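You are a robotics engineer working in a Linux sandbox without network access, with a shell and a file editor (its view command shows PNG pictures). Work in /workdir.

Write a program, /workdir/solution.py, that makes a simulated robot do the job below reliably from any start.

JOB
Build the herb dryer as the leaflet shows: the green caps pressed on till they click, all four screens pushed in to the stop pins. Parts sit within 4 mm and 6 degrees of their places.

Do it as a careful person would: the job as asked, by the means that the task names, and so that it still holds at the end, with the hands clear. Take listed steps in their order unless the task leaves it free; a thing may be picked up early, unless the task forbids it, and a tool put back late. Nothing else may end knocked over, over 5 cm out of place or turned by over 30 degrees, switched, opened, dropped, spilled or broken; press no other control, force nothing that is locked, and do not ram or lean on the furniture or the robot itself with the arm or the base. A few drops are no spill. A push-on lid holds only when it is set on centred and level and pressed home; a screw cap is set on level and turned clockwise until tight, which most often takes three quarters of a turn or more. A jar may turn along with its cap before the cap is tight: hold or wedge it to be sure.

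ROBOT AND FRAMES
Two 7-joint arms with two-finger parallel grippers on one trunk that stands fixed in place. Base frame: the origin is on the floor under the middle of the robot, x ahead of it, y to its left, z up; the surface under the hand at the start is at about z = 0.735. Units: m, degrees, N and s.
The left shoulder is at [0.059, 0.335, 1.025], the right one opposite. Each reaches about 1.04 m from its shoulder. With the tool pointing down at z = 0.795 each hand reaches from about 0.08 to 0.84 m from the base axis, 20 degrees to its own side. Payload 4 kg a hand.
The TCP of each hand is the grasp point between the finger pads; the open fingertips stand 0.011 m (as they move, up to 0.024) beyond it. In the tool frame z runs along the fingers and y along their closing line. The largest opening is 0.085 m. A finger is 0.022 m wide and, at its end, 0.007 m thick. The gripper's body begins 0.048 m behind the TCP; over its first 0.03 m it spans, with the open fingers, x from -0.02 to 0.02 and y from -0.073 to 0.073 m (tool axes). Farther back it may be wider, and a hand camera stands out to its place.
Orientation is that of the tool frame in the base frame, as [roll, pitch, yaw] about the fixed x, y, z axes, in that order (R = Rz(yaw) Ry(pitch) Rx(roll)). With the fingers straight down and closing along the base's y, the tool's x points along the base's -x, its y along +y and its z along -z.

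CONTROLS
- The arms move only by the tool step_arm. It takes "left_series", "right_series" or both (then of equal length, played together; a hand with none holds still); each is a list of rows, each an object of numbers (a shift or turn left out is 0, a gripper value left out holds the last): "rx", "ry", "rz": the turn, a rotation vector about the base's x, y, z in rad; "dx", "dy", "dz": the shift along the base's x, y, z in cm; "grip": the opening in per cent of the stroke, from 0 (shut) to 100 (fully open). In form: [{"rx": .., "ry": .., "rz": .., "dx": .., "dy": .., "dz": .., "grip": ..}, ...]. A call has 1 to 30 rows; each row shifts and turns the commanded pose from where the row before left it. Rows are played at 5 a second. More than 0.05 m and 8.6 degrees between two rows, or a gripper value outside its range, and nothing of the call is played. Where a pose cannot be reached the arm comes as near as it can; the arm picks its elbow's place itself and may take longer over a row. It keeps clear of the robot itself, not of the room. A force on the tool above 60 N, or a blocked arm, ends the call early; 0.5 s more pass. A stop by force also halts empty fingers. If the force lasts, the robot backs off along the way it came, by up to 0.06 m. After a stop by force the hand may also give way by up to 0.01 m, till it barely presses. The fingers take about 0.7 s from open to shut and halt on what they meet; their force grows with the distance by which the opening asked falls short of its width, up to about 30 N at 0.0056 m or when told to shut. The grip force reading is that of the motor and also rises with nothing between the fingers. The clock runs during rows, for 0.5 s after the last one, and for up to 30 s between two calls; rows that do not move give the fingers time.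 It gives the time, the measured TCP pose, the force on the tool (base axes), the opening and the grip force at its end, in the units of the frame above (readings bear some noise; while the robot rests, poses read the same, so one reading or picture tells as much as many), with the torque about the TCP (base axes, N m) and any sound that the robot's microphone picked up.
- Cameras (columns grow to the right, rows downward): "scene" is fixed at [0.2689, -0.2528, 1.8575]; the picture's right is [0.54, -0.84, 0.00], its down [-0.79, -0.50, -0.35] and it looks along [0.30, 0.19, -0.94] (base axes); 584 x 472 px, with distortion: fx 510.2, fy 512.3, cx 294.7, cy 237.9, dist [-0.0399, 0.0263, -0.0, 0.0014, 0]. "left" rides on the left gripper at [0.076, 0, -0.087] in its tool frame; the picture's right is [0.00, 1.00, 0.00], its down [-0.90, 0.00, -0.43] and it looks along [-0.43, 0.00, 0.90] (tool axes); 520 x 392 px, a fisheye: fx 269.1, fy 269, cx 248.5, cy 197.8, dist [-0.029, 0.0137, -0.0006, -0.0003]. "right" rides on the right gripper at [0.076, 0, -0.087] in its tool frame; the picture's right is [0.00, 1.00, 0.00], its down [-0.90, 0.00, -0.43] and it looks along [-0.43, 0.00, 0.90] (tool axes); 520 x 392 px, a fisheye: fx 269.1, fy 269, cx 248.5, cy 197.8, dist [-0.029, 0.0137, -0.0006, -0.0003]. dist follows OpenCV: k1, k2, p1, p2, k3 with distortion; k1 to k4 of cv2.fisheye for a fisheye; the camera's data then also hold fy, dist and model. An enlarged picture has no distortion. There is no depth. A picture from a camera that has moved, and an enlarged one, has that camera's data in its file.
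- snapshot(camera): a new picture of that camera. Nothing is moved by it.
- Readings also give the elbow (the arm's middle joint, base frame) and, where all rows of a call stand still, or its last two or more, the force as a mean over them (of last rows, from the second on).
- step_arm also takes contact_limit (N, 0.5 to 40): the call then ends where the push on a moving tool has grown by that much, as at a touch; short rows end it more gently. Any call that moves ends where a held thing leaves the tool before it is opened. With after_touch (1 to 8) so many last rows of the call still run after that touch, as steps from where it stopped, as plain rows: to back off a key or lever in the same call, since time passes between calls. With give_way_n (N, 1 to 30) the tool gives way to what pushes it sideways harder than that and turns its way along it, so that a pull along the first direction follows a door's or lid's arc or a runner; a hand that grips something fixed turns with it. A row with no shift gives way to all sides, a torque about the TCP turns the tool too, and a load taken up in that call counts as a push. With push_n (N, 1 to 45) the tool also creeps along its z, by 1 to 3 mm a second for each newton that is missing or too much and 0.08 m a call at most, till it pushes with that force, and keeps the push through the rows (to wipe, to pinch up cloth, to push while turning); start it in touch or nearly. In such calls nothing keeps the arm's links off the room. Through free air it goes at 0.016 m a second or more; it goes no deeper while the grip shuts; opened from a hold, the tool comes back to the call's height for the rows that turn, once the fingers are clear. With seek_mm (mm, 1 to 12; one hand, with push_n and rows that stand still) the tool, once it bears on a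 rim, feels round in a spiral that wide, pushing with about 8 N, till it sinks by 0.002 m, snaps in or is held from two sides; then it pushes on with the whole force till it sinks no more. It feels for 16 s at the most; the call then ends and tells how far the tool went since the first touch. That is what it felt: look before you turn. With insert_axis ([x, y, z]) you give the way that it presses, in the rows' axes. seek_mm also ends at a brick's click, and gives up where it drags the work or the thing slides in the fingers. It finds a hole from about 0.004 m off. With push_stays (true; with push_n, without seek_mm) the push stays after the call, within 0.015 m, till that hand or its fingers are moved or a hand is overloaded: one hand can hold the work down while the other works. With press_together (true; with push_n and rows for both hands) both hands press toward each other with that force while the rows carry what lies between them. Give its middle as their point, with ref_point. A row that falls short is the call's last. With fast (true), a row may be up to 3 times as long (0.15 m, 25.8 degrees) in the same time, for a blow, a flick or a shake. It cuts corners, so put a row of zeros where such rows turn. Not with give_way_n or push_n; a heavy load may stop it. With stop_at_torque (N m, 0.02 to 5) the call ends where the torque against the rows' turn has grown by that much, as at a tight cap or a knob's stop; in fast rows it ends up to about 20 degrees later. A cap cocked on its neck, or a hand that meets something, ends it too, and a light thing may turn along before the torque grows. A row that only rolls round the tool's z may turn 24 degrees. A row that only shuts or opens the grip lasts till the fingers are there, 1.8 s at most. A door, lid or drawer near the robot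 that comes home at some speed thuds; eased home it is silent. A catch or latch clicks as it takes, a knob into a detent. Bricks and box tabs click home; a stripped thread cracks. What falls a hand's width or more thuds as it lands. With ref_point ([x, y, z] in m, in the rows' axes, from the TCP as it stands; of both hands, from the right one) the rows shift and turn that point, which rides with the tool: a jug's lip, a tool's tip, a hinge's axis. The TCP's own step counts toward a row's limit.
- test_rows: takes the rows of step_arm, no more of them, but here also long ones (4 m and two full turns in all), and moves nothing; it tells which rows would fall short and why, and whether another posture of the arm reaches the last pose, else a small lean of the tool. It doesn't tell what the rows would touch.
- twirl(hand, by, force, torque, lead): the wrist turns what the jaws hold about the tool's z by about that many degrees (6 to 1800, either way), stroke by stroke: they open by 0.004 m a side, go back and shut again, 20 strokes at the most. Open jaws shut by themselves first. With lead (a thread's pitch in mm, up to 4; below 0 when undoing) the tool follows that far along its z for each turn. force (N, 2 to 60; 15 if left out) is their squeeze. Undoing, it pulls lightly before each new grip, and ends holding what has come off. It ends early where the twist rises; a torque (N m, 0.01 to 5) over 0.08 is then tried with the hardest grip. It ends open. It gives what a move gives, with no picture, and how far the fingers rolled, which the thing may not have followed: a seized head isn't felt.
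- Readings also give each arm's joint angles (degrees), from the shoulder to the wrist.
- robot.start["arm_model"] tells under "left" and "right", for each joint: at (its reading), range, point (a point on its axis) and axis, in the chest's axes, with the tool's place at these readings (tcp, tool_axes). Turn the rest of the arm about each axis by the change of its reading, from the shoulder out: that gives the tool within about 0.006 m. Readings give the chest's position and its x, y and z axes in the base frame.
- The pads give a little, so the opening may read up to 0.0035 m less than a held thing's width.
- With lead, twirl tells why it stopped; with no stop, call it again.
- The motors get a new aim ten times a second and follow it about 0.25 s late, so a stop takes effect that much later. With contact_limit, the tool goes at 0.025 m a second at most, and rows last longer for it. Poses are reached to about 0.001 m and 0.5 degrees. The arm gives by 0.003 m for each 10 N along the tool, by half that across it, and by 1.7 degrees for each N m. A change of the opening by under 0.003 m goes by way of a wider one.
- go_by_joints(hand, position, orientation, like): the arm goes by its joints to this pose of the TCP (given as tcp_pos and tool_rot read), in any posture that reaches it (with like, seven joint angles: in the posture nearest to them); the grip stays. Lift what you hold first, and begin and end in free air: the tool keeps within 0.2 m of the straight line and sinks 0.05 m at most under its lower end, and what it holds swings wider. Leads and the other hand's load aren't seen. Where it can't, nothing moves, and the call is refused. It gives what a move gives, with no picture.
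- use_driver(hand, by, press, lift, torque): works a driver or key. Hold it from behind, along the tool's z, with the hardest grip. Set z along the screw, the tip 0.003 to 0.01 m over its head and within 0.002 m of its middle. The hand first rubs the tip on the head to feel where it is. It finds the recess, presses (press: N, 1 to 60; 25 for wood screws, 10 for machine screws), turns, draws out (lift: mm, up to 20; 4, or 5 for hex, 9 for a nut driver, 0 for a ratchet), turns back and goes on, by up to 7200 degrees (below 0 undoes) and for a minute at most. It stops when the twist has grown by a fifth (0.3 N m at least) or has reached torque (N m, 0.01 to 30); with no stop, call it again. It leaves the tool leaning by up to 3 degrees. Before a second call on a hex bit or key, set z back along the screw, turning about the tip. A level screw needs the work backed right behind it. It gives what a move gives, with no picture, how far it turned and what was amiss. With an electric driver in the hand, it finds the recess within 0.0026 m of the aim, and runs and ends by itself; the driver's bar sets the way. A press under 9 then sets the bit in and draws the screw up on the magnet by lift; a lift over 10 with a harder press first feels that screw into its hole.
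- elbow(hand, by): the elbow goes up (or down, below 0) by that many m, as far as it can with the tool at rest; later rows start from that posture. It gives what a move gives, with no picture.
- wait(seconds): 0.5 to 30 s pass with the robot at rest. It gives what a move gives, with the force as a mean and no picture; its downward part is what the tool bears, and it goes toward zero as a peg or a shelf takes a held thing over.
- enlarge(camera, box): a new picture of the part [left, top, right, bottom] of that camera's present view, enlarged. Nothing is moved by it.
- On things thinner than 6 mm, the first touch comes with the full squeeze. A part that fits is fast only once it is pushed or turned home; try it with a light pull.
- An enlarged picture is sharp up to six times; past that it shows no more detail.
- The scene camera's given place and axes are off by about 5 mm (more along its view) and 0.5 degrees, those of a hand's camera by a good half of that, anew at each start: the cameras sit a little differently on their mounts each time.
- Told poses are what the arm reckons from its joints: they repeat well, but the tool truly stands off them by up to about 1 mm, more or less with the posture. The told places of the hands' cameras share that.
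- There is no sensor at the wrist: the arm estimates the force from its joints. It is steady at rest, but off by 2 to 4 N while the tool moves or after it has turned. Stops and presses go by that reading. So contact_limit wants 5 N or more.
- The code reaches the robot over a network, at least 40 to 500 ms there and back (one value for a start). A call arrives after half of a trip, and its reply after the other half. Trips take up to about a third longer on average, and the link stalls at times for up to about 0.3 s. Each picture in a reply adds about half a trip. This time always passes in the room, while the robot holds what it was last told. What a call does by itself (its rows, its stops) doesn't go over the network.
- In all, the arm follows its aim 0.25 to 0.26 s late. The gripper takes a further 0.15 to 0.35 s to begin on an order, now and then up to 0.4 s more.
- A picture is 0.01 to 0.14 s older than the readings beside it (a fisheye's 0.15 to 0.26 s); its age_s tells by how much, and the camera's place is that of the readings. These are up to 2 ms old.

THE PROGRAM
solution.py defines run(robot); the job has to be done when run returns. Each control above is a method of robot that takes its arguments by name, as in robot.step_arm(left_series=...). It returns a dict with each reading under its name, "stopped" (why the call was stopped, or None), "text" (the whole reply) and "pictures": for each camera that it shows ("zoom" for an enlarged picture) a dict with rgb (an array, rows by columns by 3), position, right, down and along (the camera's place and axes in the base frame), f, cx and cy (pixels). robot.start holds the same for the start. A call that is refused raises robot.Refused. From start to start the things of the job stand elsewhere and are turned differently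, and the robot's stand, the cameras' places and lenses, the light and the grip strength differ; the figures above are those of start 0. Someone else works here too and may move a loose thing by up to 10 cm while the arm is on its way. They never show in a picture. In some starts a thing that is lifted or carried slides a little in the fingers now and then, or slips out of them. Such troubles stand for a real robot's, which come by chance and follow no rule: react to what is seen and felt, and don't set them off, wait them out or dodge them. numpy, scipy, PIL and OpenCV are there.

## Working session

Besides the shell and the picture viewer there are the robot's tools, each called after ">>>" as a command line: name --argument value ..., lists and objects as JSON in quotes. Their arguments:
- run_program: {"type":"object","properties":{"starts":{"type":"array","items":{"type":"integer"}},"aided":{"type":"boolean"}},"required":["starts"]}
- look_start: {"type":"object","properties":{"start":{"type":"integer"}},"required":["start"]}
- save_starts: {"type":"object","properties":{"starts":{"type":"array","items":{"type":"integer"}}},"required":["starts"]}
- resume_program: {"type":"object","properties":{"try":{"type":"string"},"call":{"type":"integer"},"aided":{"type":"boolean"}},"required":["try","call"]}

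Start 0 reads:
clock: 0.0
left_tcp_pos: [0.5049, 0.2015, 1.0369]
left_tool_rot: [-180.0, 0.1, -180.0]
left_contact_force: [0.0, 0.0, 0.0]
left_torque: [0.0, 0.0, 0.0]
left_finger_gap: 0.0852
left_grasp_force: 0.1
left_joint angles: [-14.1, 29.5, -49.8, 79.7, 22.4, 80.9, 144.6]
left_elbow: [0.255, 0.387, 1.393]
right_tcp_pos: [0.5108, -0.1844, 0.9976]
right_tool_rot: [180.0, 0.0, 180.0]
right_contact_force: [0.0, 0.0, 0.0]
right_torque: [0.0, 0.0, 0.0]
right_finger_gap: 0.0852
right_grasp_force: 0.0
right_joint angles: [-11.1, 32.6, -48.4, 82.6, 24.5, 75.8, 141.3]
right_elbow: [0.2772, -0.38, 1.3819]
chest position: [-0.0, 0.0002, 1.0248]
chest axes: [[1.0, 0.0, 0.0], [0.0, 1.0, 0.0], [0.0, 0.0, 1.0]]
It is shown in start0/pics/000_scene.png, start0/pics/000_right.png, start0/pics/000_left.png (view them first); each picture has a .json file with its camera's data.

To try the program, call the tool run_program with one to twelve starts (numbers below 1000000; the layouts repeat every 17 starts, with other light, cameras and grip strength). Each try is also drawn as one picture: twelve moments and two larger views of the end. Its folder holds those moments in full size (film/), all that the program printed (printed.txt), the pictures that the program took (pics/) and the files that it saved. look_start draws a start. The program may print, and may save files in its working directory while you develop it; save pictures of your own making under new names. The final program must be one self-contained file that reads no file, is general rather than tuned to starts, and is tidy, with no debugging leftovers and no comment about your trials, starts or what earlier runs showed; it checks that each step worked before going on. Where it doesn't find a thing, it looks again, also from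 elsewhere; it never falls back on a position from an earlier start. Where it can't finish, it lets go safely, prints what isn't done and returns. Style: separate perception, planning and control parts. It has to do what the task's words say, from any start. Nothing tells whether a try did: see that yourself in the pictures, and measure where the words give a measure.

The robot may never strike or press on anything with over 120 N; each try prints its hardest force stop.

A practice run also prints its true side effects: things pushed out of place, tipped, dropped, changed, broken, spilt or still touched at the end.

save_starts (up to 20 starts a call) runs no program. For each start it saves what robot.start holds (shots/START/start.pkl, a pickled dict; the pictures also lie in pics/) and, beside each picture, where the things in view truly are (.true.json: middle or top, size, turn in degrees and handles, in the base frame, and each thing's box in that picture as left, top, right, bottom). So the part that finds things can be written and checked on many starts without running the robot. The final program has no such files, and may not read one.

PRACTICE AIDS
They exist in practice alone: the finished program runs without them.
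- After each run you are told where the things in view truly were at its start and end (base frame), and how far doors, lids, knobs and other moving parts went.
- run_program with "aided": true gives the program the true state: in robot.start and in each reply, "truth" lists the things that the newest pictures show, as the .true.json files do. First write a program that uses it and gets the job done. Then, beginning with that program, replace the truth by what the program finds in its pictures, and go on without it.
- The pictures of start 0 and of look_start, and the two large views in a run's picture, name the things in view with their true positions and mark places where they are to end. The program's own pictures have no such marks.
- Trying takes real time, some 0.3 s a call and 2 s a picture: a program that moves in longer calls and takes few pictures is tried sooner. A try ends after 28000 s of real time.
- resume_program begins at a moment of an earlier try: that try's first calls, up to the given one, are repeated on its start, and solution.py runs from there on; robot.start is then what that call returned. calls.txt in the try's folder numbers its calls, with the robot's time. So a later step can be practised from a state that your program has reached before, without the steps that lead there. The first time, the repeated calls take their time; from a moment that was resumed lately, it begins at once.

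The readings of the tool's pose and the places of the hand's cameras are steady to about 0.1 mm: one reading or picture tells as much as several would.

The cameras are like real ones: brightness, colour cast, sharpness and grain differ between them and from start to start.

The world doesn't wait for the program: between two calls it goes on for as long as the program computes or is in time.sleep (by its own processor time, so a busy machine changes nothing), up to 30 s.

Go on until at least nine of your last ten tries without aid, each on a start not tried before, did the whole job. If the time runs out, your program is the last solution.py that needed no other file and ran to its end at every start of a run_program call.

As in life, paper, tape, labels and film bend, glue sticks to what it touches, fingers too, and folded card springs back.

```bash
cd /workdir; ls -laR . | head -50; cat start0/pics/*.json
```

```text
.:
total 16
drwxr-xr-x  4 agent agent 4096 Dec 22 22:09 .
drwxr-xr-x 22 root  root  4096 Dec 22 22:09 ..
drwxr-xr-x  2 agent agent 4096 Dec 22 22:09 pics
drwxr-xr-x  3 agent agent 4096 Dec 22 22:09 start0

./pics:
total 8
drwxr-xr-x 2 agent agent 4096 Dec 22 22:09 .
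drwxr-xr-x 4 agent agent 4096 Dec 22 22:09 ..

./start0:
total 12
drwxr-xr-x 3 agent agent 4096 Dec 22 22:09 .
drwxr-xr-x 4 agent agent 4096 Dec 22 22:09 ..
drwxr-xr-x 2 agent agent 4096 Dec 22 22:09 pics

./start0/pics:
total 1096
drwxr-xr-x 2 agent agent   4096 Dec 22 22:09 .
drwxr-xr-x 3 agent agent   4096 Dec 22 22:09 ..
-rw-r--r-- 1 agent agent    258 Jan  1  1970 000_left.json
-rw-r--r-- 1 agent agent 340072 Jan  1  1970 000_left.png
-rw-r--r-- 1 agent agent    274 Jan  1  1970 000_right.json
-rw-r--r-- 1 agent agent 330781 Jan  1  1970 000_right.png
-rw-r--r-- 1 agent agent    275 Jan  1  1970 000_scene.json
-rw-r--r-- 1 agent agent 424635 Jan  1  1970 000_scene.png
{"position": [0.4291, 0.2018, 1.1231], "right": [0.0, 1.0, 0.0], "down": [0.9024, 0.0, 0.4309], "along": [0.4309, 0.0, -0.9024], "f": 269.1, "cx": 248.5, "cy": 197.8, "fy": 269.0, "dist": [-0.029, 0.0137, -0.0006, -0.0003], "model": "fisheye", "age_s": 0.24}{"position": [0.4344, -0.1843, 1.084], "right": [-0.0006, 1.0, -0.0003], "down": [0.9031, 0.0007, 0.4294], "along": [0.4294, -0.0001, -0.9031], "f": 269.1, "cx": 248.5, "cy": 197.8, "fy": 269.0, "dist": [-0.029, 0.0137, -0.0006, -0.0003], "model": "fisheye", "age_s": 0.218}{"position": [0.2689, -0.2528, 1.8575], "right": [0.5392, -0.8422, 0.0], "down": [-0.7878, -0.5043, -0.3537], "along": [0.2979, 0.1907, -0.9354], "f": 510.2, "cx": 294.7, "cy": 237.9, "fy": 512.3, "dist": [-0.0399, 0.0263, -0.0, 0.0014, 0], "model": "radial", "age_s": 0.046}
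```

View /workdir/start0/pics/000_scene.png

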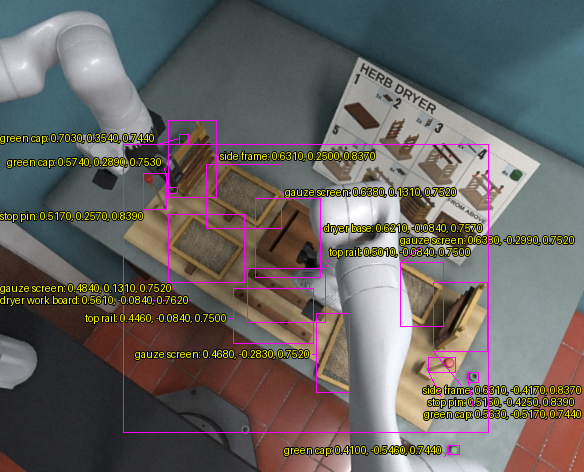

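View /workdir/start0/pics/000_right.png

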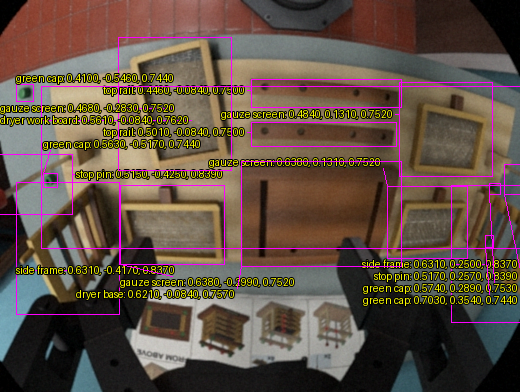

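View /workdir/start0/pics/000_left.png

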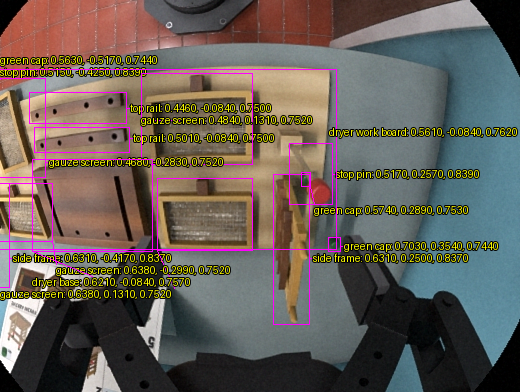

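>>> save_starts --starts '[0,1,2,3,4,5,6,7,8,9,10,11,12,13,14,15,16]'

```text
shots/0: start.pkl, pics/000_scene.true.json, pics/000_right.true.json, pics/000_left.true.json
shots/1: start.pkl, pics/000_scene.true.json, pics/000_right.true.json, pics/000_left.true.json
shots/2: start.pkl, pics/000_scene.true.json, pics/000_right.true.json, pics/000_left.true.json
shots/3: start.pkl, pics/000_scene.true.json, pics/000_right.true.json, pics/000_left.true.json
shots/4: start.pkl, pics/000_scene.true.json, pics/000_right.true.json, pics/000_left.true.json
shots/5: start.pkl, pics/000_scene.true.json, pics/000_right.true.json, pics/000_left.true.json
shots/6: start.pkl, pics/000_scene.true.json, pics/000_right.true.json, pics/000_left.true.json
shots/7: start.pkl, pics/000_scene.true.json, pics/000_right.true.json, pics/000_left.true.json
shots/8: start.pkl, pics/000_scene.true.json, pics/000_right.true.json, pics/000_left.true.json
shots/9: start.pkl, pics/000_scene.true.json, pics/000_right.true.json, pics/000_left.true.json
shots/10: start.pkl, pics/000_scene.true.json, pics/000_right.true.json, pics/000_left.true.json
shots/11: start.pkl, pics/000_scene.true.json, pics/000_right.true.json, pics/000_left.true.json
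shots/12: start.pkl, pics/000_scene.true.json, pics/000_right.true.json, pics/000_left.true.json
shots/13: start.pkl, pics/000_scene.true.json, pics/000_right.true.json, pics/000_left.true.json
shots/14: start.pkl, pics/000_scene.true.json, pics/000_right.true.json, pics/000_left.true.json
shots/15: start.pkl, pics/000_scene.true.json, pics/000_right.true.json, pics/000_left.true.json
shots/16: start.pkl, pics/000_scene.true.json, pics/000_right.true.json, pics/000_left.true.json
```

```bash
cd /workdir; ls -R shots | head -40; cat shots/0/pics/*scene*.true.json; nproc; free -g; python3 -c "import cv2,scipy,numpy,sys;print(cv2.__version__,scipy.__version__,numpy.__version__,sys.version)"; pip list 2>/dev/null
```

```text
shots:
0
1
10
11
12
13
14
15
16
2
3
4
5
6
7
8
9

shots/0:
pics
start.pkl

shots/0/pics:
000_left.json
000_left.png
000_left.true.json
000_right.json
000_right.png
000_right.true.json
000_scene.json
000_scene.png
000_scene.true.json

shots/1:
pics
start.pkl

shots/1/pics:
000_left.json
{"time_s": 0.0, "things": [{"name": "side frame", "centre": [0.631, 0.25, 0.837], "size": [0.018, 0.12, 0.187], "yaw": -90.0, "tilt": 1, "foot_top_z": [0.744, 0.931], "box": [168, 120, 216, 197]}, {"name": "top rail", "centre": [0.501, -0.084, 0.75], "size": [0.196, 0.02, 0.012], "yaw": -90.0, "tilt": 0, "foot_top_z": [0.744, 0.756], "box": [247, 268, 325, 322]}, {"name": "stop pin", "centre": [0.517, 0.257, 0.839], "size": [0.018, 0.018, 0.191], "yaw": -90.0, "tilt": 1, "foot_top_z": [0.744, 0.935], "box": [143, 173, 166, 209]}, {"name": "side frame", "centre": [0.631, -0.417, 0.837], "size": [0.018, 0.12, 0.187], "yaw": 90.0, "tilt": 1, "foot_top_z": [0.744, 0.931], "box": [433, 282, 487, 351]}, {"name": "top rail", "centre": [0.446, -0.084, 0.75], "size": [0.196, 0.02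, 0.012], "yaw": -90.0, "tilt": 0, "foot_top_z": [0.744, 0.756], "box": [233, 288, 313, 343]}, {"name": "stop pin", "centre": [0.515, -0.425, 0.839], "size": [0.018, 0.018, 0.191], "yaw": -90.0, "tilt": 1, "foot_top_z": [0.744, 0.935], "box": [428, 357, 455, 372]}, {"name": "gauze screen", "centre": [0.484, 0.131, 0.752], "size": [0.15, 0.124, 0.016], "yaw": -90.0, "tilt": 0, "foot_top_z": [0.744, 0.76], "box": [168, 214, 244, 282]}, {"name": "gauze screen", "centre": [0.468, -0.283, 0.752], "size": [0.15, 0.124, 0.016], "yaw": 9.0, "tilt": 0, "foot_top_z": [0.744, 0.76], "box": [316, 313, 349, 392]}, {"name": "gauze screen", "centre": [0.638, 0.131, 0.752], "size": [0.15, 0.124, 0.016], "yaw": -90.0, "tilt": 0, "foot_top_z": [0.744, 0.76], "box": [206, 164, 281, 228]}, {"name": "gauze screen", "centre": [0.638, -0.299, 0.752], "size": [0.15, 0.124, 0.016], "yaw": -90.0, "tilt": 0, "foot_top_z": [0.744, 0.76], "box": [400, 262, 443, 326]}, {"name": "green cap", "centre": [0.574, 0.289, 0.753], "size": [0.019, 0.019, 0.018], "yaw": 154.0, "tilt": 0, "foot_top_z": [0.744, 0.762], "box": [168, 187, 177, 193]}, {"name": "green cap", "centre": [0.563, -0.517, 0.744], "size": [0.019, 0.019, 0.018], "yaw": 58.0, "tilt": 180, "foot_top_z": [0.735, 0.753], "box": [468, 372, 478, 382]}, {"name": "green cap", "centre": [0.703, 0.354, 0.744], "size": [0.019, 0.019, 0.018], "yaw": 142.0, "tilt": 0, "foot_top_z": [0.735, 0.753], "box": [179, 134, 188, 144]}, {"name": "green cap", "centre": [0.41, -0.546, 0.744], "size": [0.019, 0.019, 0.018], "yaw": -94.0, "tilt": 0, "foot_top_z": [0.735, 0.753], "box": [448, 445, 459, 454]}, {"name": "dryer work board", "centre": [0.561, -0.084, 0.762], "size": [0.8, 0.3, 0.054], "yaw": -90.0, "tilt": 0, "foot_top_z": [0.735, 0.789], "box": [123, 144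, 488, 432]}, {"name": "dryer base", "centre": [0.621, -0.084, 0.757], "size": [0.22, 0.156, 0.026], "yaw": -90.0, "tilt": 0, "foot_top_z": [0.744, 0.77], "box": [255, 198, 320, 277]}]}2
               total        used        free      shared  buff/cache   available
Mem:               3           0           3           0           0           3
Swap:              0           0           0
4.12.0 1.16.1 2.3.5 3.13.15 (main, Aug  5 2026, 12:25:43) [GCC 15.3.0]
```

```bash
cd /workdir; cat > tt.py <<'E'
import json,sys,pickle
for s in range(17):
    T={}
    for c in ['scene','left','right']:
        for t in json.load(open(f'shots/{s}/pics/000_{c}.true.json'))['things']:
            T[(t['name'],tuple(t['centre']))]=t
    st=pickle.load(open(f'shots/{s}/start.pkl','rb'))
    print('==',s,st['left_tcp_pos'],st['right_tcp_pos'],st['pictures']['scene']['position'],st['chest position'])
    for k in sorted(T):
        t=T[k]; print('  ',t['name'],t['centre'],t['size'],t['yaw'],t['tilt'],t['foot_top_z'],{a:b for a,b in t.items() if a not in('name','centre','size','yaw','tilt','foot_top_z','box')} or '')
E
python3 tt.py | head -110; python3 -c "
import pickle
st=pickle.load(open('shots/0/start.pkl','rb'))
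for k,v in st.items():
    if k!='pictures': print(k,v)
print({k:(v if k!='rgb' else v.shape) for k,v in st['pictures']['left'].items()})
"
```

```text
== 0 [0.5049, 0.2015, 1.0369] [0.5108, -0.1844, 0.9976] [ 0.2689 -0.2528  1.8575] [-0.0, 0.0002, 1.0248]
   dryer base [0.621, -0.084, 0.757] [0.22, 0.156, 0.026] -90.0 0 [0.744, 0.77] 
   dryer work board [0.561, -0.084, 0.762] [0.8, 0.3, 0.054] -90.0 0 [0.735, 0.789] 
   gauze screen [0.468, -0.283, 0.752] [0.15, 0.124, 0.016] 9.0 0 [0.744, 0.76] 
   gauze screen [0.484, 0.131, 0.752] [0.15, 0.124, 0.016] -90.0 0 [0.744, 0.76] 
   gauze screen [0.638, -0.299, 0.752] [0.15, 0.124, 0.016] -90.0 0 [0.744, 0.76] 
   gauze screen [0.638, 0.131, 0.752] [0.15, 0.124, 0.016] -90.0 0 [0.744, 0.76] 
   green cap [0.41, -0.546, 0.744] [0.019, 0.019, 0.018] -94.0 0 [0.735, 0.753] 
   green cap [0.563, -0.517, 0.744] [0.019, 0.019, 0.018] 58.0 180 [0.735, 0.753] 
   green cap [0.574, 0.289, 0.753] [0.019, 0.019, 0.018] 154.0 0 [0.744, 0.762] 
   green cap [0.703, 0.354, 0.744] [0.019, 0.019, 0.018] 142.0 0 [0.735, 0.753] 
   side frame [0.631, -0.417, 0.837] [0.018, 0.12, 0.187] 90.0 1 [0.744, 0.931] 
   side frame [0.631, 0.25, 0.837] [0.018, 0.12, 0.187] -90.0 1 [0.744, 0.931] 
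   stop pin [0.515, -0.425, 0.839] [0.018, 0.018, 0.191] -90.0 1 [0.744, 0.935] 
   stop pin [0.517, 0.257, 0.839] [0.018, 0.018, 0.191] -90.0 1 [0.744, 0.935] 
   top rail [0.446, -0.084, 0.75] [0.196, 0.02, 0.012] -90.0 0 [0.744, 0.756] 
   top rail [0.501, -0.084, 0.75] [0.196, 0.02, 0.012] -90.0 0 [0.744, 0.756] 
== 1 [0.4689, 0.2745, 1.0188] [0.4308, -0.1605, 1.0706] [ 0.2192 -0.6845  1.3421] [0.0001, 0.0, 1.025]
   dryer base [0.621, 0.016, 0.757] [0.22, 0.156, 0.026] -90.0 0 [0.744, 0.77] 
   dryer work board [0.561, 0.016, 0.762] [0.8, 0.3, 0.054] -90.0 0 [0.735, 0.789] 
   gauze screen [0.484, -0.199, 0.752] [0.15, 0.124, 0.016] -90.0 0 [0.744, 0.76] 
   gauze screen [0.484, 0.231, 0.752] [0.15, 0.124, 0.016] -90.0 0 [0.744, 0.76] 
   gauze screen [0.677, 0.227, 0.752] [0.15, 0.124, 0.016] -176.0 0 [0.744, 0.76] 
   gauze screen [0.698, -0.184, 0.752] [0.15, 0.124, 0.016] -4.0 0 [0.744, 0.76] 
   green cap [0.39, -0.163, 0.744] [0.019, 0.019, 0.018] 176.0 0 [0.735, 0.753] 
   green cap [0.39, 0.093, 0.744] [0.019, 0.019, 0.018] -152.0 0 [0.735, 0.753] 
   green cap [0.505, -0.368, 0.753] [0.019, 0.019, 0.018] -107.0 0 [0.744, 0.762] 
   green cap [0.568, 0.401, 0.753] [0.019, 0.019, 0.018] -118.0 0 [0.744, 0.762] 
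   side frame [0.631, -0.317, 0.837] [0.018, 0.12, 0.187] 90.0 1 [0.744, 0.931] 
   side frame [0.631, 0.349, 0.837] [0.018, 0.12, 0.187] -90.0 1 [0.744, 0.931] 
   stop pin [0.515, -0.325, 0.839] [0.018, 0.018, 0.191] -90.0 1 [0.744, 0.935] 
   stop pin [0.517, 0.357, 0.839] [0.018, 0.018, 0.191] -90.0 1 [0.744, 0.935] 
   top rail [0.446, 0.016, 0.75] [0.196, 0.02, 0.012] -90.0 0 [0.744, 0.756] 
   top rail [0.501, 0.016, 0.75] [0.196, 0.02, 0.012] -90.0 0 [0.744, 0.756] 
== 2 [0.4546, 0.2983, 1.0762] [0.5322, -0.1097, 0.9935] [ 0.3351 -0.1579  1.8595] [-0.0, -0.0001, 1.0249]
   dryer base [0.671, 0.016, 0.757] [0.22, 0.156, 0.026] -90.0 0 [0.744, 0.77] 
   dryer work board [0.611, 0.016, 0.762] [0.8, 0.3, 0.054] -90.0 0 [0.735, 0.789] 
   gauze screen [0.534, -0.199, 0.752] [0.15, 0.124, 0.016] -90.0 0 [0.744, 0.76] 
   gauze screen [0.534, 0.231, 0.752] [0.15, 0.124, 0.016] -90.0 0 [0.744, 0.76] 
   gauze screen [0.716, -0.207, 0.752] [0.15, 0.124, 0.016] 8.0 0 [0.744, 0.76] 
   gauze screen [0.723, 0.23, 0.752] [0.15, 0.124, 0.016] -151.0 0 [0.744, 0.76] 
   green cap [0.622, -0.475, 0.744] [0.019, 0.019, 0.018] -94.0 0 [0.735, 0.753] 
   green cap [0.668, 0.506, 0.744] [0.019, 0.019, 0.018] -170.0 0 [0.735, 0.753] 
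   green cap [0.705, -0.374, 0.753] [0.019, 0.019, 0.018] -138.0 0 [0.744, 0.762] 
   green cap [0.707, 0.468, 0.744] [0.019, 0.019, 0.018] 89.0 0 [0.735, 0.753] 
   side frame [0.681, -0.317, 0.837] [0.018, 0.12, 0.187] 90.0 1 [0.744, 0.931] 
   side frame [0.681, 0.349, 0.837] [0.018, 0.12, 0.187] -90.0 1 [0.744, 0.931] 
   stop pin [0.565, -0.325, 0.839] [0.018, 0.018, 0.191] -90.0 1 [0.744, 0.935] 
   stop pin [0.567, 0.357, 0.839] [0.018, 0.018, 0.191] -90.0 1 [0.744, 0.935] 
   top rail [0.451, 0.004, 0.745] [0.196, 0.02, 0.012] -90.0 30 [0.735, 0.755] 
   top rail [0.496, 0.016, 0.75] [0.196, 0.02, 0.012] -90.0 0 [0.744, 0.756] 
== 3 [0.4329, 0.1551, 1.0844] [0.4736, -0.2669, 1.0604] [ 0.1054 -0.2044  1.869 ] [0.0001, -0.0001, 1.0248]
   dryer base [0.471, -0.084, 0.757] [0.22, 0.156, 0.026] -90.0 0 [0.744, 0.77] 
   dryer work board [0.411, -0.084, 0.762] [0.8, 0.3, 0.054] -90.0 0 [0.735, 0.789] 
   gauze screen [0.334, -0.299, 0.752] [0.15, 0.124, 0.016] -90.0 0 [0.744, 0.76] 
   gauze screen [0.334, 0.131, 0.752] [0.15, 0.124, 0.016] -90.0 0 [0.744, 0.76] 
   gauze screen [0.488, -0.299, 0.752] [0.15, 0.124, 0.016] -90.0 0 [0.744, 0.76] 
   gauze screen [0.488, 0.131, 0.752] [0.15, 0.124, 0.016] -90.0 0 [0.744, 0.76] 
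   green cap [0.32, 0.364, 0.744] [0.019, 0.019, 0.018] -172.0 0 [0.735, 0.753] 
   green cap [0.354, 0.405, 0.744] [0.019, 0.019, 0.018] -153.0 0 [0.735, 0.753] 
   green cap [0.489, -0.465, 0.753] [0.019, 0.019, 0.018] 132.0 0 [0.744, 0.762] 
   green cap [0.585, -0.54, 0.744] [0.019, 0.019, 0.018] 167.0 0 [0.735, 0.753] 
   side frame [0.481, -0.418, 0.837] [0.018, 0.12, 0.187] 90.0 1 [0.744, 0.931] 
   side frame [0.481, 0.249, 0.837] [0.018, 0.12, 0.187] -90.0 1 [0.744, 0.931] 
   stop pin [0.365, -0.425, 0.839] [0.018, 0.018, 0.191] -90.0 1 [0.744, 0.935] 
   stop pin [0.367, 0.257, 0.839] [0.018, 0.018, 0.191] -90.0 1 [0.744, 0.935] 
   top rail [0.263, -0.103, 0.75] [0.196, 0.02, 0.012] -87.0 0 [0.744, 0.756] 
   top rail [0.317, -0.105, 0.75] [0.196, 0.02, 0.012] -83.0 0 [0.744, 0.756] 
== 4 [0.4343, 0.1512, 1.0937] [0.4813, -0.2523, 1.0739] [ 0.2561 -0.8886  1.3629] [0.0, 0.0, 1.0248]
   dryer base [0.621, -0.084, 0.757] [0.22, 0.156, 0.026] -90.0 0 [0.744, 0.77] 
   dryer work board [0.561, -0.084, 0.762] [0.8, 0.3, 0.054] -90.0 0 [0.735, 0.789] 
   gauze screen [0.47, -0.33, 0.752] [0.15, 0.124, 0.016] -174.0 0 [0.744, 0.76] 
   gauze screen [0.484, 0.131, 0.752] [0.15, 0.124, 0.016] -90.0 0 [0.744, 0.76] 
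   gauze screen [0.638, 0.131, 0.752] [0.15, 0.124, 0.016] -90.0 0 [0.744, 0.76] 
   gauze screen [0.66, -0.309, 0.752] [0.15, 0.124, 0.016] 162.0 0 [0.744, 0.76] 
   green cap [0.428, 0.251, 0.753] [0.019, 0.019, 0.018] -90.0 0 [0.744, 0.762] 
   green cap [0.478, -0.54, 0.744] [0.019, 0.019, 0.018] -37.0 0 [0.735, 0.753] 
   green cap [0.539, 0.296, 0.753] [0.019, 0.019, 0.018] -140.0 0 [0.744, 0.762] 
   green cap [0.609, -0.558, 0.744] [0.019, 0.019, 0.018] 83.0 0 [0.735, 0.753] 
   side frame [0.631, -0.418, 0.837] [0.018, 0.12, 0.187] 90.0 1 [0.744, 0.931] 
   side frame [0.631, 0.249, 0.837] [0.018, 0.12, 0.187] -90.0 1 [0.744, 0.931] 
   stop pin [0.515, -0.425, 0.839] [0.018, 0.018, 0.191] -90.0 1 [0.744, 0.935] 
   stop pin [0.517, 0.257, 0.839] [0.018, 0.018, 0.191] -90.0 1 [0.744, 0.935] 
   top rail [0.446, -0.084, 0.75] [0.196, 0.02, 0.012] -90.0 0 [0.744, 0.756] 
   top rail [0.507, -0.071, 0.75] [0.196, 0.02, 0.012] -95.0 0 [0.744, 0.756] 
== 5 [0.4918, 0.2315, 1.0098] [0.5251, -0.1378, 1.0328] [0.1682 0.3426 2.124 ] [-0.0001, -0.0, 1.0248]
   dryer base [0.521, -0.034, 0.757] [0.22, 0.156, 0.026] -90.0 0 [0.744, 0.77] 
   dryer work board [0.461, -0.034, 0.762] [0.8, 0.3, 0.054] -90.0 0 [0.735, 0.789] 
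   gauze screen [0.372, -0.244, 0.752] [0.15, 0.124, 0.016] -77.0 0 [0.744, 0.76] 
   gauze screen [0.384, 0.181, 0.752] [0.15, 0.124, 0.016] -90.0 0 [0.744, 0.76] 
   gauze screen [0.538, -0.249, 0.752] [0.15, 0.124, 0.016] -90.0 0 [0.744, 0.76] 
   gauze screen [0.538, 0.181, 0.752] [0.15, 0.124, 0.016] -90.0 0 [0.744, 0.76] 
   green cap [0.392, -0.447, 0.744] [0.019, 0.019, 0.018] 180.0 90 [0.731, 0.758] 
   green cap [0.453, 0.345, 0.753] [0.019, 0.019, 0.018] -127.0 0 [0.744, 0.762] 
   green cap [0.521, 0.376, 0.744] [0.019, 0.019, 0.018] -119.0 0 [0.735, 0.753] 
   green cap [0.616, -0.497, 0.744] [0.019, 0.019, 0.018] -50.0 0 [0.735, 0.753] 
   side frame [0.531, -0.368, 0.837] [0.018, 0.12, 0.187] 90.0 1 [0.744, 0.931] 
   side frame [0.531, 0.299, 0.837] [0.018, 0.12, 0.187] -90.0 1 [0.744, 0.931] 
   stop pin [0.415, -0.375, 0.839] [0.018, 0.018, 0.191] -90.0 1 [0.744, 0.935] 
   stop pin [0.417, 0.307, 0.839] [0.018, 0.018, 0.191] -90.0 1 [0.744, 0.935] 
   top rail [0.346, -0.034, 0.75] [0.196, 0.02, 0.012] -90.0 0 [0.744, 0.756] 
   top rail [0.401, -0.034, 0.75] [0.196, 0.02, 0.012] -90.0 0 [0.744, 0.756] 
== 6 [0.4996, 0.2148, 1.032] [0.4219, -0.182, 1.0739] [ 0.0418 -0.111   1.8161] [-0.0001, -0.0, 1.0247]
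   dryer base [0.521, 0.016, 0.757] [0.22, 0.156, 0.026] -90.0 0 [0.744, 0.77] 
   dryer work board [0.461, 0.016, 0.762] [0.8, 0.3, 0.054] -90.0 0 [0.735, 0.789] 
   gauze screen [0.384, -0.199, 0.752] [0.15, 0.124, 0.016] -90.0 0 [0.744, 0.76] 
   gauze screen [0.384, 0.231, 0.752] [0.15, 0.124, 0.016] -90.0 0 [0.744, 0.76] 
   gauze screen [0.538, -0.199, 0.752] [0.15, 0.124, 0.016] -90.0 0 [0.744, 0.76] 
   gauze screen [0.538, 0.231, 0.752] [0.15, 0.124, 0.016] -90.0 0 [0.744, 0.76] 
   green cap [0.313, -0.361, 0.753] [0.019, 0.019, 0.018] 84.0 0 [0.744, 0.762] 
stopped None
text clock: 0.0
left_tcp_pos: [0.5049, 0.2015, 1.0369]
left_tool_rot: [-180.0, 0.1, -180.0]
left_contact_force: [0.0, 0.0, 0.0]
left_torque: [0.0, 0.0, 0.0]
left_finger_gap: 0.0852
left_grasp_force: 0.1
left_joint angles: [-14.1, 29.5, -49.8, 79.7, 22.4, 80.9, 144.6]
left_elbow: [0.255, 0.387, 1.393]
right_tcp_pos: [0.5108, -0.1844, 0.9976]
right_tool_rot: [180.0, 0.0, 180.0]
right_contact_force: [0.0, 0.0, 0.0]
right_torque: [0.0, 0.0, 0.0]
right_finger_gap: 0.0852
right_grasp_force: 0.0
right_joint angles: [-11.1, 32.6, -48.4, 82.6, 24.5, 75.8, 141.3]
right_elbow: [0.2772, -0.38, 1.3819]
chest position: [-0.0, 0.0002, 1.0248]
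chest axes: [[1.0, 0.0, 0.0], [0.0, 1.0, 0.0], [0.0, 0.0, 1.0]]
clock 0.0
left_tcp_pos [0.5049, 0.2015, 1.0369]
left_tool_rot [-180.0, 0.1, -180.0]
left_contact_force [0.0, 0.0, 0.0]
left_torque [0.0, 0.0, 0.0]
left_finger_gap 0.0852
left_grasp_force 0.1
left_joint angles [-14.1, 29.5, -49.8, 79.7, 22.4, 80.9, 144.6]
left_elbow [0.255, 0.387, 1.393]
right_tcp_pos [0.5108, -0.1844, 0.9976]
right_tool_rot [180.0, 0.0, 180.0]
right_contact_force [0.0, 0.0, 0.0]
right_torque [0.0, 0.0, 0.0]
right_finger_gap 0.0852
right_grasp_force 0.0
right_joint angles [-11.1, 32.6, -48.4, 82.6, 24.5, 75.8, 141.3]
right_elbow [0.2772, -0.38, 1.3819]
chest position [-0.0, 0.0002, 1.0248]
chest axes [[1.0, 0.0, 0.0], [0.0, 1.0, 0.0], [0.0, 0.0, 1.0]]
arm_model {'left': {'at': [-14.12, 29.49, -49.79, 79.74, 22.4, 80.87, 144.56], 'range': [[-175.0, 175.0], [-126.0, 126.0], [-175.0, 175.0], [2.0, 145.0], [-175.0, 175.0], [-117.0, 117.0], [-175.0, 175.0]], 'point': [[0.06, 0.33, -0.1284], [0.0587, 0.3352, 0.0], [0.1576, 0.3667, 0.1831], [0.2549, 0.3869, 0.3687], [0.4195, 0.2626, 0.3382], [0.5046, 0.2018, 0.3215], [0.5047, 0.2016, 0.154]], 'axis': [[0.0, 0.0, -1.0], [-0.244, 0.9698, 0.0], [0.4774, 0.1201, 0.8705], [0.4871, 0.7883, -0.3759], [0.8046, -0.5724, -0.1577], [0.5797, 0.8148, 0.0005], [0.0011, -0.0001, -1.0]], 'slides': [False, False, False, False, False, False, False], 'tcp': [0.5049, 0.2016, 0.012], 'tool_axes': [[-1.0, -0.0001, -0.0011], [-0.0001, 1.0, -0.0001], [0.0011, -0.0001, -1.0]]}, 'right': {'at': [-11.15, 32.57, -48.4, 82.64, 24.54, 75.76, 141.26], 'range': [[-175.0, 175.0], [-126.0, 126.0], [-175.0, 175.0], [2.0, 145.0], [-175.0, 175.0], [-117.0, 117.0], [-175.0, 175.0]], 'point': [[0.06, -0.33, -0.1284], [0.059, -0.3353, 0.0], [0.1688, -0.3634, 0.1773], [0.2768, -0.3804, 0.3572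], [0.4312, -0.2489, 0.3083], [0.5111, -0.1845, 0.2822], [0.5109, -0.1844, 0.1148]], 'axis': [[0.0, 0.0, 1.0], [0.1933, 0.9811, 0.0], [-0.5282, 0.1041, -0.8427], [-0.49, 0.7732, 0.4025], [-0.7555, -0.607, 0.2465], [-0.6264, 0.7795, 0.0], [0.0004, 0.0003, 1.0]], 'slides': [False, False, False, False, False, False, False], 'tcp': [0.5109, -0.1845, -0.0273], 'tool_axes': [[-1.0, -0.0008, 0.0004], [-0.0008, 1.0, -0.0003], [-0.0004, -0.0003, -1.0]]}}
{'position': array([0.4291, 0.2018, 1.1231]), 'right': array([0., 1., 0.]), 'down': array([0.9024, 0.    , 0.4309]), 'along': array([ 0.4309,  0.    , -0.9024]), 'f': 269.1, 'cx': 248.5, 'cy': 197.8, 'fy': 269.0, 'dist': array([-0.029 ,  0.0137, -0.0006, -0.0003]), 'model': 'fisheye', 'age_s': 0.24, 'rgb': (392, 520, 3)}
```

View /workdir/shots/0/pics/000_scene.png

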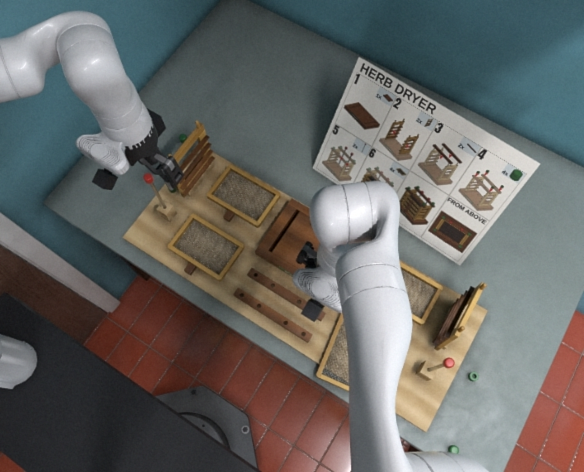

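```bash
cd /workdir; python3 tt.py | tail -n +103 | grep -v "work board" | cut -c1-120 | sed 's/\[0.019, 0.019, 0.018\]//; s/\[0.15, 0.124, 0.016\]//; s/\[0.018, 0.12, 0.187\]//; s/\[0.018, 0.018, 0.191\]//; s/\[0.196, 0.02, 0.012\]//' | sed 's/\[0.7[0-9]*, 0.[0-9]*\] *$//'
cat > solution.py <<'E'
import numpy as np
def run(robot):
    r=robot.step_arm(left_series=[{"dy":3,"dx":-1.5}]*12,right_series=[{"dy":-4,"dx":-2.5}]*12)
    print(r['text'], r['pictures'].keys())
    robot.snapshot(camera='scene')
    for b in ([310,50,545,265],[330,85,425,165],[385,110,480,190],[440,140,535,220],[310,130,405,210],[360,150,455,230],[410,185,505,265],[150,110,240,200],[230,190,350,340],[400,275,500,390]):
        r=robot.enlarge(camera='scene',box=b)
    print(r['text'],{k:(v if k!='rgb' else v.shape) for k,v in r['pictures']['zoom'].items()})
E
```

```text
== 6 [0.4996, 0.2148, 1.032] [0.4219, -0.182, 1.0739] [ 0.0418 -0.111   1.8161] [-0.0001, -0.0, 1.0247]
   dryer base [0.521, 0.016, 0.757] [0.22, 0.156, 0.026] -90.0 0 
   gauze screen [0.384, -0.199, 0.752]  -90.0 0 
   gauze screen [0.384, 0.231, 0.752]  -90.0 0 
   gauze screen [0.538, -0.199, 0.752]  -90.0 0 
   gauze screen [0.538, 0.231, 0.752]  -90.0 0 
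   green cap [0.313, -0.361, 0.753]  84.0 0 
   green cap [0.313, 0.129, 0.753]  -179.0 0 
   green cap [0.362, -0.489, 0.744]  -9.0 0 
   green cap [0.502, 0.458, 0.744]  -127.0 0 
   side frame [0.531, -0.317, 0.837]  90.0 1 
   side frame [0.531, 0.349, 0.837]  -90.0 1 
   stop pin [0.415, -0.325, 0.839]  -90.0 1 
   stop pin [0.417, 0.357, 0.839]  -90.0 1 
   top rail [0.346, 0.016, 0.75]  -90.0 0 
   top rail [0.401, 0.016, 0.75]  -90.0 0 
== 7 [0.5057, 0.199, 1.0414] [0.471, -0.2718, 1.053] [ 0.2663 -0.1787  1.7607] [-0.0, 0.0001, 1.0249]
   dryer base [0.621, -0.084, 0.757] [0.22, 0.156, 0.026] -90.0 0 
   gauze screen [0.484, -0.299, 0.752]  -90.0 0 
   gauze screen [0.484, 0.131, 0.752]  -90.0 0 
   gauze screen [0.638, 0.131, 0.752]  -90.0 0 
   gauze screen [0.724, -0.284, 0.751]  -174.0 6 
   green cap [0.4, 0.242, 0.744]  -37.0 0 
   green cap [0.496, -0.495, 0.744]  178.0 0 
   green cap [0.549, -0.461, 0.753]  57.0 0 
   green cap [0.765, 0.075, 0.744]  -101.0 0 
   side frame [0.631, -0.418, 0.837]  90.0 1 
   side frame [0.631, 0.249, 0.837]  -90.0 1 
   stop pin [0.515, -0.425, 0.839]  -90.0 1 
   stop pin [0.517, 0.257, 0.839]  -90.0 1 
   top rail [0.446, -0.084, 0.75]  -90.0 0 
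   top rail [0.501, -0.084, 0.75]  -90.0 0 
== 8 [0.4407, 0.1289, 1.069] [0.4745, -0.2637, 1.0842] [ 0.2484 -0.1437  1.8402] [-0.0002, -0.0, 1.0249]
   dryer base [0.521, -0.134, 0.757] [0.22, 0.156, 0.026] -90.0 0 
   gauze screen [0.384, -0.349, 0.752]  -90.0 0 
   gauze screen [0.384, 0.081, 0.752]  -90.0 0 
   gauze screen [0.538, -0.349, 0.752]  -90.0 0 
   gauze screen [0.538, 0.081, 0.752]  -90.0 0 
   green cap [0.286, -0.302, 0.744]  25.0 0 
   green cap [0.315, 0.187, 0.753]  -86.0 0 
   green cap [0.341, 0.331, 0.744]  94.0 0 
   green cap [0.522, -0.547, 0.744]  -5.0 90 
   side frame [0.531, -0.468, 0.837]  90.0 1 
   side frame [0.531, 0.199, 0.837]  -90.0 1 
   stop pin [0.415, -0.475, 0.839]  -90.0 1 
   stop pin [0.417, 0.207, 0.839]  -90.0 1 
   top rail [0.291, -0.172, 0.741]  -88.0 0 
   top rail [0.401, -0.134, 0.75]  -90.0 0 
== 9 [0.5143, 0.3893, 1.0864] [0.5256, -0.1371, 1.0173] [0.2842 0.0201 1.8681] [-0.0, 0.0001, 1.0248]
   dryer base [0.521, 0.066, 0.757] [0.22, 0.156, 0.026] -90.0 0 
   gauze screen [0.348, 0.269, 0.752]  83.0 0 
   gauze screen [0.384, -0.149, 0.752]  -90.0 0 
   gauze screen [0.522, 0.273, 0.752]  -169.0 0 
   gauze screen [0.538, -0.149, 0.752]  -90.0 0 
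   green cap [0.357, 0.522, 0.744]  56.0 0 
   green cap [0.387, -0.331, 0.753]  87.0 0 
   green cap [0.484, -0.403, 0.744]  -62.0 0 
   green cap [0.548, 0.437, 0.753]  156.0 0 
   side frame [0.531, -0.268, 0.837]  90.0 1 
   side frame [0.531, 0.399, 0.837]  -90.0 1 
   stop pin [0.415, -0.275, 0.839]  -90.0 1 
   stop pin [0.417, 0.407, 0.839]  -90.0 1 
   top rail [0.379, 0.049, 0.75]  -93.0 0 
   top rail [0.671, 0.003, 0.741]  -98.0 0 
== 10 [0.4303, 0.1623, 1.0685] [0.4236, -0.1797, 1.0848] [ 0.1078 -1.0311  1.7307] [-0.0001, 0.0001, 1.0249]
   dryer base [0.571, -0.084, 0.757] [0.22, 0.156, 0.026] -90.0 0 
   gauze screen [0.434, -0.299, 0.752]  -90.0 0 
   gauze screen [0.434, 0.131, 0.752]  -90.0 0 
   gauze screen [0.588, -0.299, 0.752]  -90.0 0 
   gauze screen [0.588, 0.131, 0.752]  -90.0 0 
   green cap [0.471, -0.547, 0.744]  129.0 0 
   green cap [0.472, 0.367, 0.744]  110.0 0 
   green cap [0.566, 0.315, 0.753]  -141.0 0 
   green cap [0.588, -0.478, 0.753]  107.0 0 
   side frame [0.581, -0.417, 0.837]  90.0 1 
   side frame [0.581, 0.249, 0.837]  -90.0 1 
   stop pin [0.465, -0.425, 0.839]  -90.0 1 
   stop pin [0.467, 0.257, 0.839]  -90.0 1 
   top rail [0.34, -0.009, 0.741]  -88.0 0 
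   top rail [0.412, -0.081, 0.75]  98.0 0 
== 11 [0.5022, 0.208, 0.9942] [0.4756, -0.2638, 1.0646] [ 0.294  -0.4874  2.1296] [0.0001, 0.0001, 1.0248]
   dryer base [0.621, -0.084, 0.757] [0.22, 0.156, 0.026] -90.0 0 
   gauze screen [0.484, -0.299, 0.752]  -90.0 0 
   gauze screen [0.484, 0.131, 0.752]  -90.0 0 
   gauze screen [0.638, -0.299, 0.752]  -90.0 0 
   gauze screen [0.694, 0.116, 0.752]  88.0 0 
   green cap [0.457, 0.327, 0.744]  -43.0 0 
   green cap [0.571, -0.553, 0.744]  -162.0 0 
   green cap [0.573, -0.464, 0.753]  64.0 0 
   green cap [0.807, 0.202, 0.744]  123.0 0 
   side frame [0.631, -0.418, 0.837]  90.0 1 
   side frame [0.631, 0.249, 0.837]  -90.0 1 
   stop pin [0.515, -0.425, 0.839]  -90.0 1 
   stop pin [0.517, 0.257, 0.839]  -90.0 1 
   top rail [0.391, 0.027, 0.741]  92.0 0 
   top rail [0.501, -0.084, 0.75]  -90.0 0 
== 12 [0.4748, 0.2647, 1.0401] [0.4463, -0.111, 1.0816] [ 0.1937 -0.6798  1.5784] [-0.0002, -0.0, 1.0249]
   dryer base [0.571, 0.016, 0.757] [0.22, 0.156, 0.026] -90.0 0 
   gauze screen [0.434, -0.199, 0.752]  -90.0 0 
   gauze screen [0.434, 0.231, 0.752]  -90.0 0 
   gauze screen [0.588, -0.199, 0.752]  -90.0 0 
   gauze screen [0.588, 0.231, 0.752]  -90.0 0 
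   green cap [0.344, 0.123, 0.744]  23.0 0 
   green cap [0.392, 0.461, 0.744]  76.0 0 
   green cap [0.524, -0.451, 0.744]  80.0 0 
   green cap [0.529, -0.498, 0.744]  -20.0 0 
   side frame [0.581, -0.318, 0.837]  90.0 1 
   side frame [0.581, 0.349, 0.837]  -90.0 1 
   stop pin [0.465, -0.325, 0.839]  -90.0 1 
   stop pin [0.467, 0.357, 0.839]  -90.0 1 
   top rail [0.372, -0.001, 0.75]  -110.0 0 
   top rail [0.451, 0.016, 0.75]  -90.0 0 
== 13 [0.4379, 0.3227, 1.052] [0.5335, -0.1056, 0.9954] [ 0.4369 -0.7068  1.5306] [0.0, 0.0001, 1.025]
   dryer base [0.521, 0.066, 0.757] [0.22, 0.156, 0.026] -90.0 0 
   gauze screen [0.384, -0.149, 0.752]  -90.0 0 
   gauze screen [0.384, 0.281, 0.752]  -90.0 0 
   gauze screen [0.538, -0.149, 0.752]  -90.0 0 
   gauze screen [0.538, 0.281, 0.752]  -90.0 0 
   green cap [0.313, -0.399, 0.744]  37.0 0 
   green cap [0.336, 0.462, 0.753]  -175.0 0 
   green cap [0.584, 0.526, 0.744]  -135.0 0 
   green cap [0.629, -0.307, 0.746]  -141.0 125 
   side frame [0.531, -0.267, 0.837]  90.0 1 
   side frame [0.531, 0.399, 0.837]  -90.0 1 
   stop pin [0.415, -0.275, 0.839]  -90.0 1 
   stop pin [0.417, 0.407, 0.839]  -90.0 1 
   top rail [0.322, 0.068, 0.75]  -93.0 0 
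   top rail [0.401, 0.066, 0.75]  -90.0 0 
== 14 [0.4769, 0.2601, 1.0576] [0.5288, -0.1237, 1.0133] [ 0.3061 -0.7658  1.381 ] [0.0001, -0.0001, 1.0247]
   dryer base [0.521, -0.034, 0.757] [0.22, 0.156, 0.026] -90.0 0 
   gauze screen [0.384, -0.249, 0.752]  -90.0 0 
   gauze screen [0.384, 0.181, 0.752]  -90.0 0 
   gauze screen [0.538, -0.249, 0.752]  -90.0 0 
   gauze screen [0.643, 0.153, 0.749]  2.0 5 
   green cap [0.287, -0.188, 0.744]  -42.0 0 
   green cap [0.421, 0.442, 0.744]  -17.0 0 
   green cap [0.504, -0.407, 0.753]  158.0 0 
   green cap [0.533, 0.169, 0.753]  77.0 0 
   side frame [0.531, -0.368, 0.837]  90.0 1 
   side frame [0.531, 0.299, 0.837]  -90.0 1 
   stop pin [0.415, -0.375, 0.839]  -90.0 1 
   stop pin [0.417, 0.307, 0.839]  -90.0 1 
   top rail [0.346, -0.034, 0.75]  -90.0 0 
   top rail [0.401, -0.034, 0.75]  -90.0 0 
== 15 [0.5038, 0.2053, 1.0142] [0.4252, -0.1754, 1.0958] [ 0.2745 -0.2918  1.8237] [0.0001, -0.0, 1.0249]
   dryer base [0.571, -0.034, 0.757] [0.22, 0.156, 0.026] -90.0 0 
   gauze screen [0.434, -0.249, 0.752]  -90.0 0 
   gauze screen [0.434, 0.181, 0.752]  -90.0 0 
   gauze screen [0.588, -0.249, 0.752]  -90.0 0 
   gauze screen [0.588, 0.181, 0.752]  -90.0 0 
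   green cap [0.363, -0.359, 0.753]  -109.0 0 
   green cap [0.363, 0.324, 0.753]  12.0 0 
   green cap [0.411, 0.427, 0.744]  -14.0 0 
   green cap [0.719, -0.437, 0.744]  -23.0 0 
   side frame [0.581, -0.367, 0.837]  90.0 1 
   side frame [0.581, 0.299, 0.837]  -90.0 1 
   stop pin [0.465, -0.375, 0.839]  -90.0 1 
   stop pin [0.467, 0.307, 0.839]  -90.0 1 
   top rail [0.396, -0.034, 0.75]  -90.0 0 
   top rail [0.451, -0.034, 0.75]  -90.0 0 
== 16 [0.4129, 0.2012, 1.0833] [0.486, -0.2437, 1.0444] [ 0.2923 -0.0367  1.8715] [-0.0, 0.0, 1.0249]
   dryer base [0.521, -0.084, 0.757] [0.22, 0.156, 0.026] -90.0 0 
   gauze screen [0.384, -0.299, 0.752]  -90.0 0 
   gauze screen [0.384, 0.131, 0.752]  -90.0 0 
   gauze screen [0.538, -0.299, 0.752]  -90.0 0 
   gauze screen [0.538, 0.131, 0.752]  -90.0 0 
   green cap [0.366, -0.593, 0.744]  -66.0 0 
   green cap [0.471, -0.535, 0.744]  82.0 0 
   green cap [0.64, 0.097, 0.744]  -83.0 0 
   green cap [0.644, 0.293, 0.744]  -30.0 180 
   side frame [0.531, -0.418, 0.837]  90.0 1 
   side frame [0.531, 0.249, 0.837]  -90.0 1 
   stop pin [0.415, -0.425, 0.839]  -90.0 1 
   stop pin [0.417, 0.257, 0.839]  -90.0 1 
   top rail [0.346, -0.084, 0.75]  -90.0 0 
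   top rail [0.401, -0.084, 0.75]  -90.0 0 
```

>>> run_program --starts '[0]'

```text
start 0: the program ran to its end; ended at 8 s after 12 calls; force stops 0; side effects: none; picture: runs/002_start0/film.png
truly, at the start (base frame, m): side frame middle [0.631, 0.25, 0.837], turned -90.0 degrees; top rail middle [0.501, -0.084, 0.75], turned -90.0 degrees; stop pin middle [0.517, 0.257, 0.839], turned -90.0 degrees; side frame middle [0.631, -0.417, 0.837], turned 90.0 degrees; top rail middle [0.446, -0.084, 0.75], turned -90.0 degrees; stop pin middle [0.515, -0.425, 0.839], turned -90.0 degrees; gauze screen middle [0.484, 0.131, 0.752], turned -90.0 degrees; gauze screen middle [0.468, -0.283, 0.752], turned 9.0 degrees; gauze screen middle [0.638, 0.131, 0.752], turned -90.0 degrees; gauze screen middle [0.638, -0.299, 0.752], turned -90.0 degrees; green cap middle [0.574, 0.289, 0.753], turned 154.0 degrees; green cap middle [0.563, -0.517, 0.744], turned 58.0 degrees; green cap middle [0.703, 0.354, 0.744], turned 142.0 degrees; green cap middle [0.41, -0.546, 0.744], turned -94.0 degrees; dryer work board middle [0.561, -0.084, 0.762], turned -90.0 degrees; dryer base middle [0.621, -0.084, 0.757], turned -90.0 degrees
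truly, at the end (base frame, m): side frame middle [0.631, 0.25, 0.837], turned -90.0 degrees; top rail middle [0.501, -0.084, 0.75], turned -90.0 degrees; stop pin middle [0.517, 0.257, 0.839], turned -90.0 degrees; side frame middle [0.631, -0.417, 0.837], turned 90.0 degrees; top rail middle [0.446, -0.084, 0.75], turned -90.0 degrees; stop pin middle [0.515, -0.425, 0.839], turned -90.0 degrees; gauze screen middle [0.484, 0.131, 0.752], turned -90.0 degrees; gauze screen middle [0.468, -0.283, 0.752], turned 9.0 degrees; gauze screen middle [0.638, 0.131, 0.752], turned -90.0 degrees; gauze screen middle [0.638, -0.299, 0.752], turned -90.0 degrees; green cap middle [0.574, 0.289, 0.753], turned 154.0 degrees; green cap middle [0.563, -0.517, 0.744], turned 58.0 degrees; green cap middle [0.703, 0.354, 0.744], turned 142.0 degrees; green cap middle [0.41, -0.546, 0.744], turned -94.0 degrees
clock: 3.1
left_tcp_pos: [0.3764, 0.4577, 1.0385]
left_tool_rot: [179.5, 0.2, 179.9]
left_contact_force: [-0.2, -0.9, -0.5]
left_torque: [0.18, 0.02, -0.19]
left_finger_gap: 0.0852
left_grasp_force: 0.1
left_joint angles: [-82.5, 22.3, -81.9, 100.7, 23.2, 76.8, 175.8]
left_elbow: [0.069, 0.4839, 1.416]
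right_tcp_pos: [0.2954, -0.5268, 0.998]
right_tool_rot: [179.6, 0.6, -179.9]
right_contact_force: [-1.2, 0.9, 0.4]
right_torque: [-0.1, -0.12, -0.07]
right_finger_gap: 0.0852
right_grasp_force: 0.1
right_joint angles: [-105.0, 35.4, -98.6, 111.2, 35.6, 77.0, 175.9]
right_elbow: [-0.0139, -0.5571, 1.3719]
left joints allow a turn about the tool's z of: [40.0, -360.0]
right joints allow a turn about the tool's z of: [360.0, -40.0]
the left upper arm leant on something, up to 30 N
chest position: [-0.0001, 0.0001, 1.0248]
chest axes: [[1.0, -0.0002, 0.0], [0.0002, 1.0, 0.0001], [0.0, -0.0001, 1.0]]
stops so far: 1
stopped in row 10 (left hand): the arm was blocked (upper arm on something outside); the commanded pose is now the measured one dict_keys([])
4.11 times; it has an f, cx and cy of its own {'position': array([ 0.2689, -0.2528,  1.8575]), 'right': array([ 0.5392, -0.8422,  0.    ]), 'down': array([-0.7878, -0.5043, -0.3537]), 'along': array([ 0.2979,  0.1907, -0.9354]), 'f': 2096.5, 'cx': -349.2, 'cy': -152.2, 'age_s': 0.041, 'rgb': (475, 584, 3)}
```

```bash
cd /workdir; ls -R runs/002_start0; cat runs/002_start0/calls.txt
```

```text
runs/002_start0:
calls.txt
film
film.png
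pics
printed.txt
solution.py

runs/002_start0/film:
00_0s.png
01_0s.png
02_0s.png
03_3s.png
04_3s.png
05_3s.png
06_3s.png
07_3s.png
08_3s.png
09_8s.png
10_8s.png
11_8s.png

runs/002_start0/pics:
000_left.json
000_left.png
000_right.json
000_right.png
000_scene.json
000_scene.png
002_scene.json
002_scene.png
003_zoom.json
003_zoom.png
004_zoom.json
004_zoom.png
005_zoom.json
005_zoom.png
006_zoom.json
006_zoom.png
007_zoom.json
007_zoom.png
008_zoom.json
008_zoom.png
009_zoom.json
009_zoom.png
010_zoom.json
010_zoom.png
011_zoom.json
011_zoom.png
012_zoom.json
012_zoom.png
1 3.1 s step_arm
2 3.4 s snapshot
3 3.9 s enlarge
4 4.4 s enlarge
5 4.9 s enlarge
6 5.3 s enlarge
7 5.8 s enlarge
8 6.2 s enlarge
9 6.7 s enlarge
10 7.1 s enlarge
11 7.5 s enlarge
12 7.9 s enlarge
```

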